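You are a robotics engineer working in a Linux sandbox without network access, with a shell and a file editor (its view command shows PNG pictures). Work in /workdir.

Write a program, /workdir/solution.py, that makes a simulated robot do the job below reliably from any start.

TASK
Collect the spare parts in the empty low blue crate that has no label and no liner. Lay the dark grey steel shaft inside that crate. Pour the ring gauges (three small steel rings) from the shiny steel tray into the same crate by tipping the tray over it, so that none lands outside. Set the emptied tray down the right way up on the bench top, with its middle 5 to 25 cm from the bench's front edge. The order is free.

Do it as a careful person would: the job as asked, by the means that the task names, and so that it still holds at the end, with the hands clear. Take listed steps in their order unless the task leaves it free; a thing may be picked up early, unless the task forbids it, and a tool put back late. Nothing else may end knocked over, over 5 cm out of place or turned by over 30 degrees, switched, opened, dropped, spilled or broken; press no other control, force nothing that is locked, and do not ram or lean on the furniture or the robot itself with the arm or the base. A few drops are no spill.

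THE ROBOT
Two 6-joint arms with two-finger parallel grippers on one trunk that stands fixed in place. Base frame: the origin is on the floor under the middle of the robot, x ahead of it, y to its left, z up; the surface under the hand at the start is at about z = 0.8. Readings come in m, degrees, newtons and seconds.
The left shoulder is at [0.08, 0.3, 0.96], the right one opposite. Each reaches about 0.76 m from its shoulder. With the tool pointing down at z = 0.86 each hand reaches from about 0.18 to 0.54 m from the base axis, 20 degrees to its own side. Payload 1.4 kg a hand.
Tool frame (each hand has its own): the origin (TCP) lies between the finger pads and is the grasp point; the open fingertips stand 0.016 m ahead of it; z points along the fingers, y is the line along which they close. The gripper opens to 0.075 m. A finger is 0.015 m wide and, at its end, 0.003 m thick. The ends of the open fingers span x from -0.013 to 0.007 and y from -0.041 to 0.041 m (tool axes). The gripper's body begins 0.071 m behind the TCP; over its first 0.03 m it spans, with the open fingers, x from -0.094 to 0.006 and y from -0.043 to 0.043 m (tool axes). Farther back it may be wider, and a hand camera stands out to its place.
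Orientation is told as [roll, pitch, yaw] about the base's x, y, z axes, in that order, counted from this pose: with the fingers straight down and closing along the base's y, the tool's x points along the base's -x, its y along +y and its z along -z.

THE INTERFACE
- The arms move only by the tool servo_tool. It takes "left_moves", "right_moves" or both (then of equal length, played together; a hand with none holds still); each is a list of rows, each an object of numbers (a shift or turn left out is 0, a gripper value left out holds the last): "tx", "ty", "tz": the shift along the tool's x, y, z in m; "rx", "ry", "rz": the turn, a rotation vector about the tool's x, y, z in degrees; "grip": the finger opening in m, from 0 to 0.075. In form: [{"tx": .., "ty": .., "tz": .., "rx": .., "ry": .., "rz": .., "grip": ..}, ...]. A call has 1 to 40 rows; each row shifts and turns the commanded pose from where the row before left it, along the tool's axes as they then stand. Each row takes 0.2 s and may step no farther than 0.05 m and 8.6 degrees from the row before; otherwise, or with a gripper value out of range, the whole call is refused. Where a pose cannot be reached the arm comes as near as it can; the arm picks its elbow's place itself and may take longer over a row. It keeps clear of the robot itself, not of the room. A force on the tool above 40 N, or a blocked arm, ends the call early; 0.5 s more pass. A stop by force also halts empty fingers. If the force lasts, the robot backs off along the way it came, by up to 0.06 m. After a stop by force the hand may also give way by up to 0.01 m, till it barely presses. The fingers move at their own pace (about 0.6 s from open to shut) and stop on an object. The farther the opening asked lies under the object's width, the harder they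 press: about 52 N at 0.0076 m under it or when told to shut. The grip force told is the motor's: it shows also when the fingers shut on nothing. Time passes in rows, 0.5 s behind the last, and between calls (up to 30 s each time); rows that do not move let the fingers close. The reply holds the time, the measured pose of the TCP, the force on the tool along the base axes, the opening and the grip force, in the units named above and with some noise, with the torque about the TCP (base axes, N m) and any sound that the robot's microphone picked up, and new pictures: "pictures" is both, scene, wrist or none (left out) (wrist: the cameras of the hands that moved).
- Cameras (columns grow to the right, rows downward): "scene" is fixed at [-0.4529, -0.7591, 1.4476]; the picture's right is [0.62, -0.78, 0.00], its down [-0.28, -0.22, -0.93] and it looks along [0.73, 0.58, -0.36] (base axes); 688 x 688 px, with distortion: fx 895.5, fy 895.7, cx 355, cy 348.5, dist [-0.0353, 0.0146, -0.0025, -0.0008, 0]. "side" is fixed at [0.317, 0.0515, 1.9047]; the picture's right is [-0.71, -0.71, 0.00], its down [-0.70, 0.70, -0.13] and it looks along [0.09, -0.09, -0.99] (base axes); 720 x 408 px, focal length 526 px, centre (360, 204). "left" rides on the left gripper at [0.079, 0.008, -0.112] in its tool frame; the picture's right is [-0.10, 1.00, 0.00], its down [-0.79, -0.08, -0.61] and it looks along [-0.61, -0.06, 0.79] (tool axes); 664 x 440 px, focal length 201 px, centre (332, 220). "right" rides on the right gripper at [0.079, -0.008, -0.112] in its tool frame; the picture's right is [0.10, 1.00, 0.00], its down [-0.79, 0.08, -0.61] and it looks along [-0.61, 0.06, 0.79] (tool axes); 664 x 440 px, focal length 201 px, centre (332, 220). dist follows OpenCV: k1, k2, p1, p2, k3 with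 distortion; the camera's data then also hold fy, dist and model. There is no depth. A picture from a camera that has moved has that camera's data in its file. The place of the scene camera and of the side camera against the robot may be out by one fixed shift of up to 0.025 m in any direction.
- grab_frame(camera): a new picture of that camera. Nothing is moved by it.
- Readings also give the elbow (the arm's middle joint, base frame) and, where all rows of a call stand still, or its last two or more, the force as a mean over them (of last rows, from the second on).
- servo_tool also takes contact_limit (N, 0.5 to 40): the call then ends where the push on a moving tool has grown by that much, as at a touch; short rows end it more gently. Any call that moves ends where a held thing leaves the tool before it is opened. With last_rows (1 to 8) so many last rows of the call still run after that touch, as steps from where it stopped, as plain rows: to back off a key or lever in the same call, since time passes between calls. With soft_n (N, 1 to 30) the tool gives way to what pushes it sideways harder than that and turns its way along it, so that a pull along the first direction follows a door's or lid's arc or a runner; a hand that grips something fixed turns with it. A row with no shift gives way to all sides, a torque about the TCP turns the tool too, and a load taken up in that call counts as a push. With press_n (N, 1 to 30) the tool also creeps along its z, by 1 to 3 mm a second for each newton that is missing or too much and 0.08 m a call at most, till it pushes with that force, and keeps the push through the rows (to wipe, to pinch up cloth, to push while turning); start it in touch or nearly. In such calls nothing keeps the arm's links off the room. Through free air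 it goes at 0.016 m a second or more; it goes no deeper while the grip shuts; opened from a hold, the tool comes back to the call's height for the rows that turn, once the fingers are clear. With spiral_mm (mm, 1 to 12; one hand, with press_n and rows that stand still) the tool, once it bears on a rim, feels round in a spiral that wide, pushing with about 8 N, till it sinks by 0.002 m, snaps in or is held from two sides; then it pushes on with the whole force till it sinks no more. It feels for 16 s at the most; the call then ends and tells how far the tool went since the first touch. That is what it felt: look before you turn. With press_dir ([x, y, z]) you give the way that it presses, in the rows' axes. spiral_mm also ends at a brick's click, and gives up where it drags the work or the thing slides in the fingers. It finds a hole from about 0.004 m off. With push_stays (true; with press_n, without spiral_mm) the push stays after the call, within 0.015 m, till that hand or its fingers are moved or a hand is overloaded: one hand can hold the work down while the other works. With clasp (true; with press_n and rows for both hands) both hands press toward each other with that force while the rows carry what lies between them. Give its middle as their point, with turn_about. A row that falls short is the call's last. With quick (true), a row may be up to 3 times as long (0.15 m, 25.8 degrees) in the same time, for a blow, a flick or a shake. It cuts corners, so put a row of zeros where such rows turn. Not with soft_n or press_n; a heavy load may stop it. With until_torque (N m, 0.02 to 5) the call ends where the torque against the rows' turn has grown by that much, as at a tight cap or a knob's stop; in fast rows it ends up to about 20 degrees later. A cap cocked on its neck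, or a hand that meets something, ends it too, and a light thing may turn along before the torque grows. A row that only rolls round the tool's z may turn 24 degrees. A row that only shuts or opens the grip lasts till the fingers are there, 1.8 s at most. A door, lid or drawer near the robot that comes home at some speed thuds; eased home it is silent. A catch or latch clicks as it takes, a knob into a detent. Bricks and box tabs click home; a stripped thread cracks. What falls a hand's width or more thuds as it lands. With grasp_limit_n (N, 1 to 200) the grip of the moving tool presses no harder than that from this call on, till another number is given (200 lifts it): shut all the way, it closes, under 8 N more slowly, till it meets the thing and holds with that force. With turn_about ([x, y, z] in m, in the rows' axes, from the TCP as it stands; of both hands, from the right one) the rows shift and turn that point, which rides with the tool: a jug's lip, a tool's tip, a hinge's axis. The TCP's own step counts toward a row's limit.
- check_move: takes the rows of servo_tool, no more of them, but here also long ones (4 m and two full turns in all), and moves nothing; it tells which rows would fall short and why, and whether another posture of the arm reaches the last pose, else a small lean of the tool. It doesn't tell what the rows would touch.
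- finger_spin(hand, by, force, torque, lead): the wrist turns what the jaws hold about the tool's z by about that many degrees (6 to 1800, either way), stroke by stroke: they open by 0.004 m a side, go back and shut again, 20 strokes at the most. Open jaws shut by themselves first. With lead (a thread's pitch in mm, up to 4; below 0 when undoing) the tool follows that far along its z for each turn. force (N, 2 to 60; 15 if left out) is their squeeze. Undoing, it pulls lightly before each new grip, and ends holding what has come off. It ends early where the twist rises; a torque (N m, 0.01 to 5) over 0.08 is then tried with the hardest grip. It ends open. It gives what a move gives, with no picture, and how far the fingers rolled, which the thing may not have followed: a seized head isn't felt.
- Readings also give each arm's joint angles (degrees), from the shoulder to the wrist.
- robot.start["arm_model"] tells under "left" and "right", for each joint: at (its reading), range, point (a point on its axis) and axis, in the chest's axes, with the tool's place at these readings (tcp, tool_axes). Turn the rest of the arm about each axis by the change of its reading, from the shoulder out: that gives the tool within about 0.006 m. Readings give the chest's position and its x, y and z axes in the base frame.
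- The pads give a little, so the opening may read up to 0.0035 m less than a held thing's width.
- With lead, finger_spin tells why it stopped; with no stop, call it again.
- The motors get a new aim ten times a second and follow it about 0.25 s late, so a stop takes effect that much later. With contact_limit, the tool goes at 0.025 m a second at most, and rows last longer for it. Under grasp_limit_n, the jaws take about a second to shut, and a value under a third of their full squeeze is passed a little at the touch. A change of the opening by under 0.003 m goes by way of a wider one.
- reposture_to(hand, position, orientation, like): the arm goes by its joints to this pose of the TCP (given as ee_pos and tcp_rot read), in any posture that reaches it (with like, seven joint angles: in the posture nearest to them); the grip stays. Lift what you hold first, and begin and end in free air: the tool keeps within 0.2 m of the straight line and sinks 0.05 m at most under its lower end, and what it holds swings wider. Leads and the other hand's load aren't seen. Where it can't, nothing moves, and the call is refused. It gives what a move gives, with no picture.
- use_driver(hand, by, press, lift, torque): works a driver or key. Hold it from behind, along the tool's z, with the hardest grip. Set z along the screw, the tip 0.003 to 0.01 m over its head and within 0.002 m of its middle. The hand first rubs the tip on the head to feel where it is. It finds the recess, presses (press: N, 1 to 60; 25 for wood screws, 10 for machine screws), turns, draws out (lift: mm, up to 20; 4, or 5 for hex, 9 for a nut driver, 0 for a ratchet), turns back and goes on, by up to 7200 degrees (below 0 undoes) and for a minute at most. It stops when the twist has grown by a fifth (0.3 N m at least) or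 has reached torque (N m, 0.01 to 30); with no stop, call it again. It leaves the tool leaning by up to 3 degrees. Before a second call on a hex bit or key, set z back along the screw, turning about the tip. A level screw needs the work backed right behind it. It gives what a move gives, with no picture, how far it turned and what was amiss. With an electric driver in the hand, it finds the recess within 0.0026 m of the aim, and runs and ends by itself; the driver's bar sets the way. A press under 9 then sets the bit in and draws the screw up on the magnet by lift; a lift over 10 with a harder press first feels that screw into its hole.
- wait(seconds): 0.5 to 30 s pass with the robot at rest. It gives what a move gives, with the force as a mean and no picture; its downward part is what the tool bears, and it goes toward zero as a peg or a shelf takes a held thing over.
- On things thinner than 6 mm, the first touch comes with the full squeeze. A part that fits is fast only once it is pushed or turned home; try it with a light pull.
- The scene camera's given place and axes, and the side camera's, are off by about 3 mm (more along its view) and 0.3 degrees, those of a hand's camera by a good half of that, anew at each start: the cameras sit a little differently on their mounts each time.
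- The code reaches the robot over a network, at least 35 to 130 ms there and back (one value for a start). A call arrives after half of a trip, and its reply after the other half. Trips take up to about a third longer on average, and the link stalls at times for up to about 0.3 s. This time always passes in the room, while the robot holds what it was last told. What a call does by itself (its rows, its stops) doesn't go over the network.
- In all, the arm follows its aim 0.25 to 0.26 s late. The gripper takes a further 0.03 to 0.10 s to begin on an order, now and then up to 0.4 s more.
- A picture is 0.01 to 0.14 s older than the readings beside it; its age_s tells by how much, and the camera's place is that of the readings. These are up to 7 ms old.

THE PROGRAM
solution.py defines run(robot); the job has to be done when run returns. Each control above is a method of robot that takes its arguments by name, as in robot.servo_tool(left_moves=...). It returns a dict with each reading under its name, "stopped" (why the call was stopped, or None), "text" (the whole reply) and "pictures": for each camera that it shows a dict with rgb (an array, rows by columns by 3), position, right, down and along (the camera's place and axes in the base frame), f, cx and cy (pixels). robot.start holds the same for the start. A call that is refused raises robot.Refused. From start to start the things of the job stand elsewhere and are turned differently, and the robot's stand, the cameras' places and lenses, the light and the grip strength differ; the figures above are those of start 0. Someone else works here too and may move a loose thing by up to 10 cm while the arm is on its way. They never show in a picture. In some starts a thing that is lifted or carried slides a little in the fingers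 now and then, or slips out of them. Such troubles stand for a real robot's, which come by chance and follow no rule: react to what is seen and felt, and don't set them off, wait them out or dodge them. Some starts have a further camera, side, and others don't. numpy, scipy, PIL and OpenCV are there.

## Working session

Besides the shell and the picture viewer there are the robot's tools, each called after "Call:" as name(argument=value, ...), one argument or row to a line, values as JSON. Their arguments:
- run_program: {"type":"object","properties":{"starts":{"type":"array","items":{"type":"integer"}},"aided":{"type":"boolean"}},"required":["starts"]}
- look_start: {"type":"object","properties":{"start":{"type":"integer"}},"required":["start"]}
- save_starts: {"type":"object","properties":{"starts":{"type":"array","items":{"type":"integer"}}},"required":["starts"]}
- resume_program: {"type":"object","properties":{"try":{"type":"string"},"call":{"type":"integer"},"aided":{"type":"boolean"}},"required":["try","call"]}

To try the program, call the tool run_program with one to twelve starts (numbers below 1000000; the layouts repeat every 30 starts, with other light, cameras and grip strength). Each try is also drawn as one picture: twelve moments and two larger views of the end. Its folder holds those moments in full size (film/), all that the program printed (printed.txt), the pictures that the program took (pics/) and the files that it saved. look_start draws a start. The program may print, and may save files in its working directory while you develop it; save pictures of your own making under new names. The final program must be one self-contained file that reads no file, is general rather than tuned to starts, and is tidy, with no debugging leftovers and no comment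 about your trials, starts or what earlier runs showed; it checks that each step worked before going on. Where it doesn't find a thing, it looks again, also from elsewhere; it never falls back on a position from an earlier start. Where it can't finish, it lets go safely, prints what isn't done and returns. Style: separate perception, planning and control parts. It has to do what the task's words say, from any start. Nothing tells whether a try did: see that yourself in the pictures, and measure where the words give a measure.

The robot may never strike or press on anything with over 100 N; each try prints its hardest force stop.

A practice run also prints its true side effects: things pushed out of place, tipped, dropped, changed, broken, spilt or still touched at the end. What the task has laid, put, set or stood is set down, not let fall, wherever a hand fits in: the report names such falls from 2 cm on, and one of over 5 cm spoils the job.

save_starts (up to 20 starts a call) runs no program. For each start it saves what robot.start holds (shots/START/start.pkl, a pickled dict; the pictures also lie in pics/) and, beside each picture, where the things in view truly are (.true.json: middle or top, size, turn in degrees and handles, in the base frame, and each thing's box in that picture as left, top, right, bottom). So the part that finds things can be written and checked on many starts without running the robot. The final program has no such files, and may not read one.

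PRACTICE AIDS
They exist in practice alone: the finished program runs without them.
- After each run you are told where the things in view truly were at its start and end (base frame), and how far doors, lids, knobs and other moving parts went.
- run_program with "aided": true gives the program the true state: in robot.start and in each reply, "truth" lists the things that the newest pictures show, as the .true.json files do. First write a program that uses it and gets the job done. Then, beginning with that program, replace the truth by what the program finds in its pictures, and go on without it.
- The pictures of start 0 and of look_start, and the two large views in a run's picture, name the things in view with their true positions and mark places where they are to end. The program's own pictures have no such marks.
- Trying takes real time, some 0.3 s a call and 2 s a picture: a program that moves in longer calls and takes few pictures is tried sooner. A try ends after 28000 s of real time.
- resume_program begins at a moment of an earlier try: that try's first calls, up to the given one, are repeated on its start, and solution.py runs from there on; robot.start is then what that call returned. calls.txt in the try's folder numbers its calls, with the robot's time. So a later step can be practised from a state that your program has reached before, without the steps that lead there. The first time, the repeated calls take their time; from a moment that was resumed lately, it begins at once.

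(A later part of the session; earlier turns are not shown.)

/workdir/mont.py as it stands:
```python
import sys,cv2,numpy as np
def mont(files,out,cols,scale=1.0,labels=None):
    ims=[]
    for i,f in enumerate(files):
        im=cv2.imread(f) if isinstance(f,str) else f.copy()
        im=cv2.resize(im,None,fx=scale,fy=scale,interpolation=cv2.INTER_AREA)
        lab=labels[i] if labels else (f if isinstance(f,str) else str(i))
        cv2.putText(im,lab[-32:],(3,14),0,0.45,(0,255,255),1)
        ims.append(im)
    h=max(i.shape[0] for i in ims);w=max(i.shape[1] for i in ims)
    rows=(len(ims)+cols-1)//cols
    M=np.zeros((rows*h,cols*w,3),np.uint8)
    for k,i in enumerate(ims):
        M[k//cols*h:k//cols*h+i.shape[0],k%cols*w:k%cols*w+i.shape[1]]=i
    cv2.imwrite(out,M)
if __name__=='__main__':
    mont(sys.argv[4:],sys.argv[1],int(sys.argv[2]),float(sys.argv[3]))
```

```bash
cd /workdir; ls; ls dev runs; cat dev/exlib.py; cat dev/aik.py; cat dev/vis.py; cat dev/e4.py
```

```text
dev
mont.py
pics
runs
shots
solution.py
start0
tools_list.py
v
dev:
aik.py
e1.py
e2.py
e3.py
e4.py
exlib.py
kin.py
t2.py
t3.py
t4.py
t_pour.py
t_pour2.py
vis.py

runs:
002_start0
003_start1
004_start1
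005_start0
005_start4
005_start7
006_start32
006_start33
006_start36
006_start39
006_start44
006_start48
import numpy as np, pickle, time
from scipy.spatial.transform import Rotation as Rot
np.set_printoptions(precision=4,suppress=True,linewidth=170)
DOWN=np.diag([-1.,1.,-1.]); X,Y,Z=np.eye(3)
def rot(axis,deg):
    a=np.asarray(axis,float); return Rot.from_rotvec(a/np.linalg.norm(a)*np.radians(deg)).as_matrix()
def rpy(r,p,y): return Rot.from_euler('xyz',[r,p,y],degrees=True).as_matrix()@DOWN
def rvec(R): return Rot.from_matrix(R).as_rotvec(degrees=True)
LOG=[]
class H:
    def __init__(s,robot,name):
        s.r=robot;s.n=name;s.last=robot.start;s.cp,s.cR=s.pose()
    def pose(s): return np.array(s.last[s.n+'_ee_pos']),rpy(*s.last[s.n+'_tcp_rot'])
    def rows(s,path,step=0.03,turn=6):
        rows=[]
        for p,R in path:
            p=np.array(p,float)
            rv=rvec(s.cR.T@R); n=max(1,int(np.ceil(max(np.linalg.norm(p-s.cp)/step,np.linalg.norm(rv)/turn))))
            dp=(p-s.cp)/n; dR=Rot.from_rotvec(rv/n,degrees=True).as_matrix()
            for i in range(n):
                t=s.cR.T@dp
                rows.append(dict(zip(('tx','ty','tz','rx','ry','rz'),map(float,np.r_[t,rv/n]))))
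                s.cp=s.cp+dp;s.cR=s.cR@dR
        return rows
    def send(s,rows,tag='',**kw):
        for i in range(0,len(rows),40):
            s.last=s.r.servo_tool(**{s.n+'_moves':rows[i:i+40]},**kw)
            if s.last['stopped']: break
        s.show(tag)
        return s.last
    def show(s,tag=''):
        p,R=s.pose();L=s.last;n=s.n
        print(f"{tag:10s} t={L['time_s']:.1f} {n} p",p,'err mm',((p-s.cp)*1000).round(1),'deg',rvec(R@s.cR.T).round(1),'F',L[n+'_ft_force'],'T',L[n+'_wrist_torque'],'op',L[n+'_opening'],L[n+'_gripper_force'],'q',[round(a) for a in L[n+'_joint angles']],L['stopped'] or '')
        extra=[l for l in L['text'].split('\n') if not l.startswith(('left_','right_','chest','time_s','left joints','right joints'))]
        if extra: print('      ',extra)
    def go(s,p,R=None,tag='',step=0.03,turn=6,**kw):
        return s.send(s.rows([(p,s.cR if R is None else R)],step,turn),tag,**kw)
    def grip(s,w,**kw): return s.send([{'grip':w}],'grip',**kw)
def snap(robot,cam,tag=''):
    r=robot.grab_frame(camera=cam)
    LOG.append((tag,cam,r))
    return r
def truth(r,name,key='centre'):
    T=r['truth']
    T=T['things'] if isinstance(T,dict) else T
    return [t for t in T if name in t['name'] and key in t]
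def save(robot): pickle.dump((robot.start,LOG),open('log.pkl','wb'))
import numpy as np
from kin import *
LIM=np.array([[-148,173],[-88,118],[2,175],[-88,88],[2,178],[-118,118.]])
def aik(p,R,side):
    """vectorised; p (...,3), R (...,3,3). side +1 left, -1 right. returns q (deg), reach margin (m), points"""
    x,y,z=R[...,0],R[...,1],R[...,2]
    W=p-0.0437*x-0.1664*z
    d=W-np.array([0.06,0.3*side,0.96])
    a=np.arctan2(d[...,1],d[...,0]); r=np.hypot(d[...,0],d[...,1])
    er=np.stack([np.cos(a),np.sin(a),0*a],-1); el=np.stack([-np.sin(a),np.cos(a),0*a],-1)
    zr=(z*er).sum(-1); zl=(z*el).sum(-1)
    S=np.arctan2(zr,z[...,2])%(2*np.pi)   # angle from up
    S=np.where(S>1.6*np.pi,S-2*np.pi,S)
    q5=np.arcsin(np.clip(zl,-1,1))
    u=np.sin(S)[...,None]*er+np.cos(S)[...,None]*Z
    x0=np.cross(el,u)
    y0=np.cross(z,x0)
    q6=np.arctan2((x*y0).sum(-1),(x*x0).sum(-1))
    pr=r-0.02-0.074*np.sin(S); pz=d[...,2]-0.074*np.cos(S)
    L=np.hypot(pr,pz); l1,l2=0.264,0.2522
    c=np.clip((L*L-l1*l1-l2*l2)/(2*l1*l2),-1,1); b=np.arccos(c)
    q2=np.arctan2(pr,pz)-np.arctan2(l2*np.sin(b),l1+l2*np.cos(b))
    q3=b+np.radians(13.76)
    q4=S-q2-q3
    q=np.degrees(np.stack([-side*a,q2,q3,q4,np.pi/2+side*q5,-side*q6],-1))
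    return q,l1+l2-L,W,W-0.074*u
def margin(q): return np.minimum(q-LIM[:,0],LIM[:,1]-q).min(-1)
if __name__=='__main__':
    np.set_printoptions(precision=2,suppress=True)
    for h,s in(('left',1),('right',-1)):
        A=load()[h]
        for k in range(3):
            q=A.at+np.random.uniform(-.6,.6,6); p,R,_,_=A.fk(q)
            print(np.degrees(q),aik(p,R,s)[0])
import numpy as np, cv2, pickle, json, glob, sys
sys.path.insert(0,'/workdir')
from mont import mont
from scipy.spatial.transform import Rotation as Rot
np.set_printoptions(precision=4,suppress=True,linewidth=170)
def start(n): return pickle.load(open(f'/workdir/shots/{n}/start.pkl','rb'))
def things(n):
    T={}
    for f in glob.glob(f'/workdir/shots/{n}/pics/*.true.json'):
        for t in json.load(open(f))['things']:
            if 'centre' in t: T[t['name']]=t
    return T
def camR(p): return Rot.from_matrix(np.array([p['right'],p['down'],p['along']]).T).as_matrix()
def proj(p,P,R=None,c=None):
    R=camR(p) if R is None else R; c=p['position'] if c is None else c
    q=(np.asarray(P,float)-c)@R; x=q[...,:2]/q[...,2:]
    if 'dist' in p:
        k1,k2,p1,p2,k3=p['dist']; r=(x**2).sum(-1,keepdims=True);a,b=x[...,:1],x[...,1:]
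        x=x*(1+k1*r+k2*r*r+k3*r**3)+np.concatenate([2*p1*a*b+p2*(r+2*a*a),p1*(r+2*b*b)+2*p2*a*b],-1)
    return x*[p['f'],p.get('fy',p['f'])]+[p['cx'],p['cy']]
def rect(c,l,w,z,n=30):
    C=np.array([[1,1],[-1,1],[-1,-1],[1,-1],[1,1]])*[l/2,w/2]
    P=np.concatenate([np.linspace(C[i],C[i+1],n) for i in range(4)])+c[:2]
    return np.c_[P,np.full(len(P),z)]
def ortho(p,z,box,res,R=None,c=None):
    xs=np.arange(box[1],box[0],-res);ys=np.arange(box[3],box[2],-res)
    Y,X=np.meshgrid(ys,xs);P=np.stack([X,Y,np.full_like(X,z)],-1)
    uv=proj(p,P,R,c).astype(np.float32)-0.5
    return cv2.remap(p['rgb'][...,::-1],uv[...,0],uv[...,1],cv2.INTER_CUBIC)
def both(robot,L,R,pl,Rl,pr,Rr,grip=None,tag=''):
    a=L.rows([(pl,Rl)],0.04,8);b=R.rows([(pr,Rr)],0.04,8)
    n=max(len(a),len(b))+1;a+=[{} for _ in range(n-len(a))];b+=[{} for _ in range(n-len(b))]
    if grip is not None: a[0]['grip']=grip;b[0]['grip']=grip
    r=robot.servo_tool(left_moves=a,right_moves=b,**({'pictures':'wrist'} if tag else {}))
    L.last=R.last=r;L.show(tag);R.show(tag)
    if tag: LOG.append((tag,'wrist',r))
def run(robot):
    L=H(robot,'left');R=H(robot,'right')
    both(robot,L,R,L.cp+[-.01,0,.07],DOWN,R.cp+[-.01,0,.07],DOWN)
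    both(robot,L,R,[.36,.3,1.0],DOWN,[.36,-.3,1.0],DOWN,0.002,'A')
    both(robot,L,R,[.35,.12,.99],rot(Z,-20)@DOWN,[.35,-.12,.99],rot(Z,20)@DOWN,None,'B')
    both(robot,L,R,[.42,.3,.93],rot(Z,0)@DOWN,[.42,-.36,.92],rot(Y,8)@DOWN,0.04,'C')
    both(robot,L,R,[.40,.3,.93],rot(Z,-80)@DOWN,[.42,-.1,1.02],rot(Z,30)@rot(Y,-100)@DOWN,None,'D')
    save(robot)
```

```bash
cd /workdir; cat dev/kin.py; cat mont.py; ls runs/006_start32 runs/006_start32/pics; cat shots/0/pics/000_left.true.json | head -c 5000
```

```text
import numpy as np, pickle
from scipy.spatial.transform import Rotation as Rot
DOWN=np.diag([-1.,1.,-1.])
def rot(axis,deg):
    a=np.asarray(axis,float); return Rot.from_rotvec(a/np.linalg.norm(a)*np.radians(deg)).as_matrix()
X,Y,Z=np.eye(3)
def rpy(r,p,y): return Rot.from_euler('xyz',[r,p,y],degrees=True).as_matrix()@DOWN
def to_rpy(R): return Rot.from_matrix(R@DOWN).as_euler('xyz',degrees=True)
class Arm:
    def __init__(s,m,chest):
        k=[i for i,a in enumerate(m['axis']) if np.linalg.norm(a)>.5]; s.k=k
        s.at=np.radians(np.array(m['at'])[k]); s.lim=np.radians(np.array(m['range'])[k])
        s.pt=np.array(m['point'])[k]+chest; s.ax=np.array(m['axis'])[k]; s.ax/=np.linalg.norm(s.ax,axis=1)[:,None]
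        s.tcp=np.array(m['tcp'])+chest; s.R=Rot.from_matrix(np.array(m['tool_axes']).T).as_matrix()
        s.K=[np.array([[0,-a[2],a[1]],[a[2],0,-a[0]],[-a[1],a[0],0]]) for a in s.ax]; s.KK=[K@K for K in s.K]
    def fk(s,q):
        R=np.eye(3);t=np.zeros(3);P=[];A=[]
        for i in range(6):
            P.append(R@s.pt[i]+t);A.append(R@s.ax[i])
            d=q[i]-s.at[i]
            Ri=np.eye(3)+np.sin(d)*s.K[i]+(1-np.cos(d))*s.KK[i]
            t=t+R@(s.pt[i]-Ri@s.pt[i]);R=R@Ri
        return R@s.tcp+t,R@s.R,np.array(P),np.array(A)
    def ik(s,p,R,q0,n=40):
        q=q0.copy()
        for it in range(n):
            pc,Rc,P,A=s.fk(q)
            e=np.r_[p-pc,0.2*Rot.from_matrix(R@Rc.T).as_rotvec()]
            if np.linalg.norm(e)<2e-4: break
            J=np.vstack([np.cross(A,pc-P).T,0.2*A.T])
            dq=np.linalg.solve(J.T@J+1e-4*np.eye(6),J.T@e)
            dq*=min(1,0.4/np.abs(dq).max())
            q=np.clip(q+dq,s.lim[:,0],s.lim[:,1])
        return q,np.linalg.norm(e)
    def margin(s,q): return np.degrees(np.minimum(q-s.lim[:,0],s.lim[:,1]-q)).min()
def load(n=0):
    d=pickle.load(open(f'/workdir/shots/{n}/start.pkl','rb'))
    return {h:Arm(d['arm_model'][h],np.array(d['chest position'])) for h in('left','right')}
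import sys,cv2,numpy as np
def mont(files,out,cols,scale=1.0,labels=None):
    ims=[]
    for i,f in enumerate(files):
        im=cv2.imread(f) if isinstance(f,str) else f.copy()
        im=cv2.resize(im,None,fx=scale,fy=scale,interpolation=cv2.INTER_AREA)
        lab=labels[i] if labels else (f if isinstance(f,str) else str(i))
        cv2.putText(im,lab[-32:],(3,14),0,0.45,(0,255,255),1)
        ims.append(im)
    h=max(i.shape[0] for i in ims);w=max(i.shape[1] for i in ims)
    rows=(len(ims)+cols-1)//cols
    M=np.zeros((rows*h,cols*w,3),np.uint8)
    for k,i in enumerate(ims):
        M[k//cols*h:k//cols*h+i.shape[0],k%cols*w:k%cols*w+i.shape[1]]=i
    cv2.imwrite(out,M)
if __name__=='__main__':
    mont(sys.argv[4:],sys.argv[1],int(sys.argv[2]),float(sys.argv[3]))
runs/006_start32:
calls.txt
film
film.png
log.pkl
pics
printed.txt
solution.py

runs/006_start32/pics:
000_left.json
000_left.png
000_right.json
000_right.png
000_scene.json
000_scene.png
000_side.json
000_side.png
002_left.json
002_left.png
002_right.json
002_right.png
003_left.json
003_left.png
003_right.json
003_right.png
004_left.json
004_left.png
004_right.json
004_right.png
006_left.json
006_left.png
006_right.json
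006_right.png
{"time_s": 0.0, "things": [{"name": "dark steel shaft", "centre": [0.445, 0.324, 0.805], "size": [0.25, 0.01, 0.01], "yaw": -1.0, "tilt": 0, "foot_top_z": [0.8, 0.81], "box": [352, 66, 369, 274]}, {"name": "empty low crate", "top": [0.475, 0.05, 0.814], "size": [0.26, 0.37], "yaw": 0.0}, {"name": "steel wash tray", "centre": [0.47, -0.27, 0.822], "size": [0.3, 0.13, 0.045], "yaw": 0.0, "tilt": 0, "foot_top_z": [0.8, 0.845], "box": [0, 307, 18, 316]}, {"name": "empty low crate", "centre": [0.475, 0.05, 0.837], "size": [0.3, 0.41, 0.075], "yaw": 0.0, "tilt": 0, "foot_top_z": [0.8, 0.875], "box": [0, 90, 313, 335]}, {"name": "12 mm GO ring gauge", "centre": [0.378, -0.27, 0.809], "size": [0.032, 0.032, 0.01], "yaw": -90.0, "tilt": 0, "foot_top_z": [0.804, 0.814]}, {"name": "6 mm GO ring gauge", "centre": [0.47, -0.27, 0.809], "size": [0.032, 0.032, 0.01], "yaw": -90.0, "tilt": 0, "foot_top_z": [0.804, 0.814]}, {"name": "5 mm GO ring gauge", "centre": [0.424, -0.27, 0.809], "size": [0.032, 0.032, 0.01], "yaw": -90.0, "tilt": 0, "foot_top_z": [0.804, 0.814]}, {"name": "front of the inspection bench", "top": [0.465, -0.5, 0.8], "size": [2.0, 0.25], "yaw": -90.0}, {"name": "8 mm GO ring gauge", "centre": [0.635, -0.235, 0.805], "size": [0.032, 0.032, 0.01], "yaw": -103.0, "tilt": 0, "foot_top_z": [0.8, 0.81]}, {"name": "left bench drawer", "centre": [0.493, 0.23, 0.652], "handles": [[0.31, 0.23, 0.67]], "moves": "slides", "axis": [-1.0, 0.0, 0.0], "now": 0.0, "shut_open": [0.0, 0.34], "box": [224, 51, 338, 77]}, {"name": "10 mm GO ring gauge", "centre": [0.635, -0.155, 0.805], "size": [0.032, 0.032, 0.01], "yaw": -78.0, "tilt": 0, "foot_top_z": [0.8, 0.81]}, {"name": "dial needle", "centre": [0.664, -0.43, 0.931], "moves": "turns", "axis": [1.0, 0.0, 0.0], "pivot":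 [0.664, -0.43, 0.94], "now": -0.1, "shut_open": [0.0, 576.0]}, {"name": "dial plunger", "centre": [0.675, -0.43, 0.874], "moves": "slides", "axis": [0.0, 0.0, 1.0], "now": -0.0, "shut_open": [0.0, 0.008]}, {"name": "dial arm", "centre": [0.688, -0.434, 0.925], "handles": [[0.693, -0.488, 0.9]], "moves": "turns", "axis": [0.0, 1.0, 0.0], "pivot": [0.76, -0.43, 0.9], "now": -0.0, "shut_open": [0.0, 100.0]}, {"name": "steel shaft", "centre": [0.716, 0.351, 0.819], "size": [0.25, 0.01, 0.01], "yaw": -90.0, "tilt": 25, "foot_top_z": [0.812, 0.826]}, {"name": "steel shaft", "centre": [0.726, 0.351, 0.819], "size": [0.25, 0.01, 0.01], "yaw": -90.0, "tilt": 30, "foot_top_z": [0.812, 0.826]}]}
```

```bash
cd /workdir; python3 mont.py v/a.png 2 1.0 runs/006_start32/pics/00{2,3,4,6}_{left,right}.png; python3 mont.py v/b.png 3 0.8 runs/006_start*/pics/002_right.png runs/006_start*/pics/002_left.png
```

```text
(no output)
```

View /workdir/v/a.png

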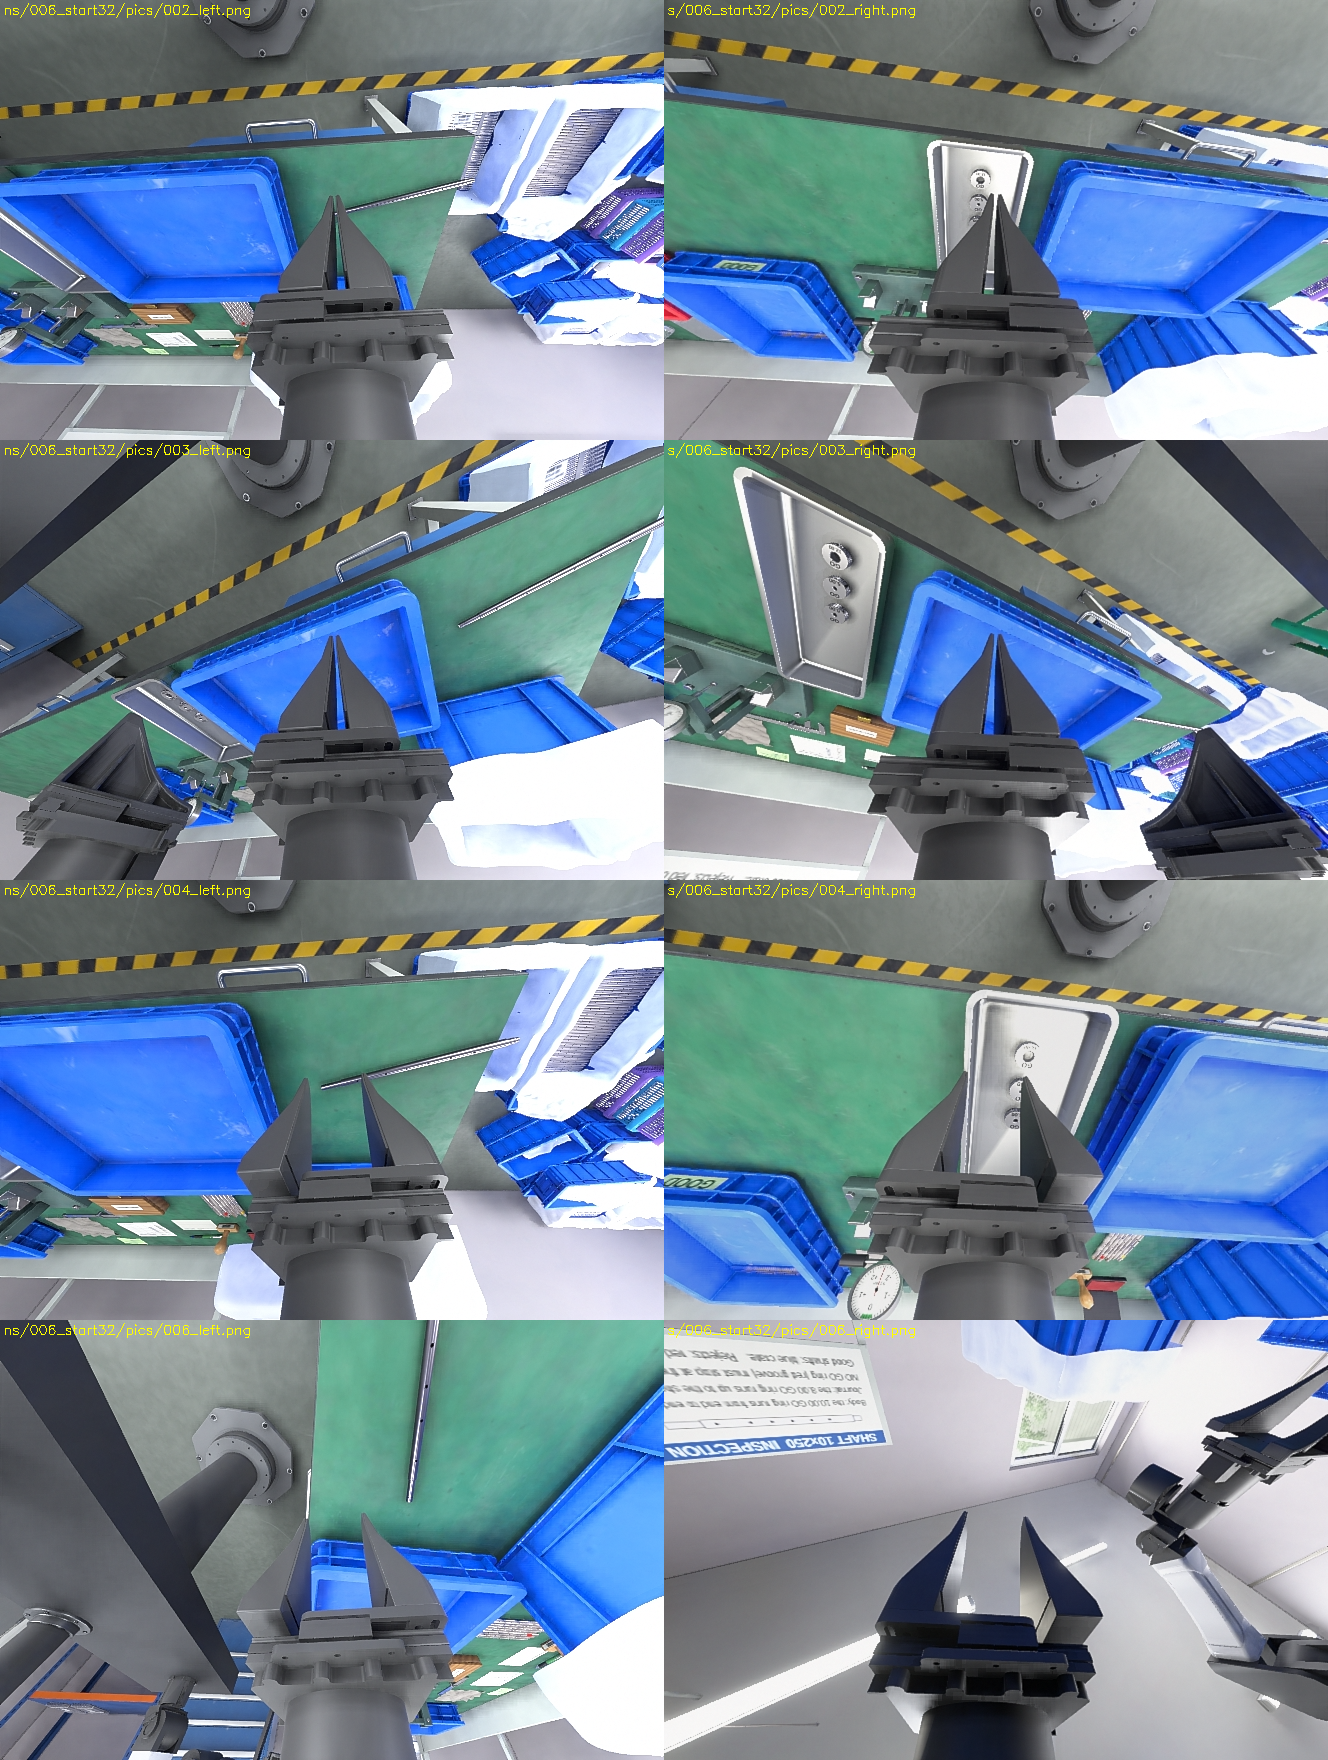

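View /workdir/v/b.png

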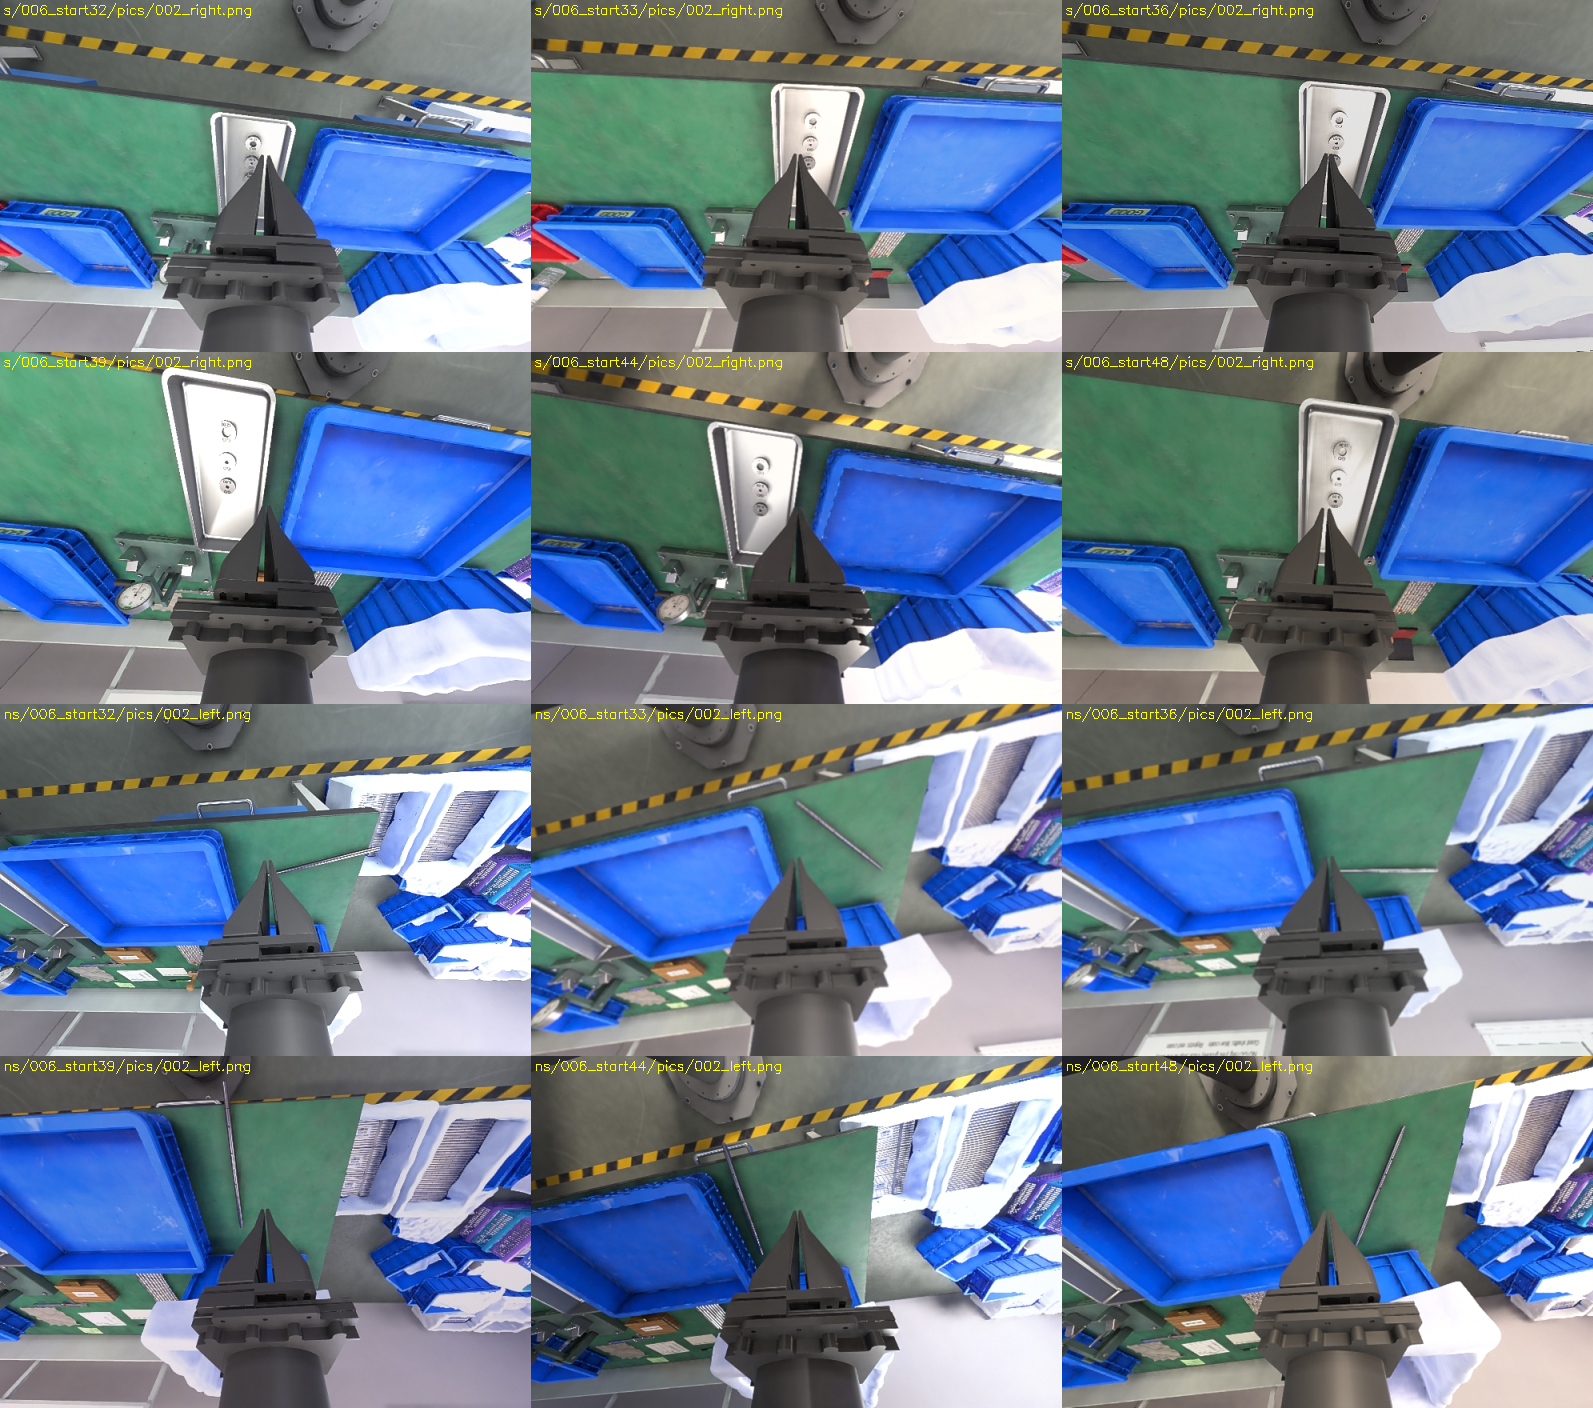

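```bash
cd /workdir; python3 -c "
import cv2
from mont import mont
a=cv2.imread('runs/006_start32/pics/003_right.png')[10:310,50:520]
b=cv2.imread('runs/006_start39/pics/004_left.png')[0:300,0:470]
c=cv2.imread('runs/006_start48/pics/004_right.png')[0:300,194:664]
d=cv2.imread('runs/006_start44/pics/004_left.png')[20:320,0:470]
mont([cv2.resize(x,None,fx=1.9,fy=1.9,interpolation=cv2.INTER_CUBIC) for x in (a,b,c,d)],'v/a.png',2)
"; cat runs/006_start32/pics/002_left.json; cat dev/t_pour2.py
```

```text
{"position": [0.2805, 0.3066, 1.1096], "right": [0.0996, 0.9951, 0.0039], "down": [0.7944, -0.0818, 0.6018], "along": [0.5991, -0.0569, -0.7987], "f": 200.6, "cx": 332.0, "cy": 220.0, "age_s": 0.031}from aik import *
np.set_printoptions(precision=2,suppress=True,linewidth=170)
rng=np.random.default_rng(0)
G=np.array([[x,y,z] for x in(-0.094,0.006) for y in(-.05,.05) for z in(-0.071,-0.10)]+[[0.079+dx,dy,-0.112+dz] for dx in(-.015,.015) for dy in(-.02,.02) for dz in(-.015,.015)]+[[-0.044+dx,dy,z] for dx in(-.035,.035) for dy in(-.035,.035) for z in(-.13,-.2,-.27)])
T=np.array([[x,y,z] for x in np.linspace(-.15,.15,9) for y in(-.065,.065) for z in(0,.045)])
def Rv(ax,deg): return Rot.from_rotvec(ax*np.radians(deg)[:,None]).as_matrix()
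def search(cx,cy,tilt,phis,N=200000):
  out={}
  for phi in phis:
   for side in(1,-1):
    gp=rng.uniform(-10,28,N); az=rng.uniform(-180,180,N)
    d=rot(Z,phi)@X
    sx=np.sign(round(d[0],3)); sy=np.sign(round(d[1],3))
    if sy==side: continue
    lip=np.array([sx*.135 if sx else -0.046,sy*.05,.045])
    Rt=Rv(np.stack([-np.sin(np.radians(az)),np.cos(np.radians(az)),0*az],1),np.full(N,float(tilt)))@Rv(np.tile(Z,(N,1)),az-phi)
    Rg=Rv(np.tile(Y,(N,1)),-gp)@DOWN
    L=np.stack([cx+rng.uniform(-.06,.06,N),cy+rng.uniform(-.11,.11,N),rng.uniform(.86,1.0,N)],1)
    c=L-Rt@lip
    p=c+Rt@np.array([0,side*.06,.022]); R=Rt@Rg
    q,m,W,P4=aik(p,R,-1)
    ok=(margin(q)>4)&(m>0.005)
    ok&=(np.einsum('nj,kj->nk',R[:,2],G)+p[:,2:]).min(1)>0.89
    i=np.flatnonzero(ok)
    Tw=np.einsum('nij,kj->nki',Rt[i],T)+c[i,None]
    inside=(abs(Tw[...,0]-cx)<.115)&(abs(Tw[...,1]-cy)<.17)
    i=i[((Tw[...,2]>0.888)|(inside&(Tw[...,2]>.84))).all(1)]
    if len(i):
        j=i[np.argmin(L[i,2])]
        print(f'   phi {phi} side {side} n {len(i)} lipz {L[j,2]:.3f} off',L[j,:2]-[cx,cy],f'gp {gp[j]:.0f} az {az[j]:.0f} q',q[j].round(),'tcp',p[j],'dir',R[j][:,2])
for cx,cy in((.475,0),(.425,-.05)):
  for tilt in(110,120,130):
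    print(cx,cy,tilt); search(cx,cy,tilt,[0,45,90,135,180,225,270,315])
```

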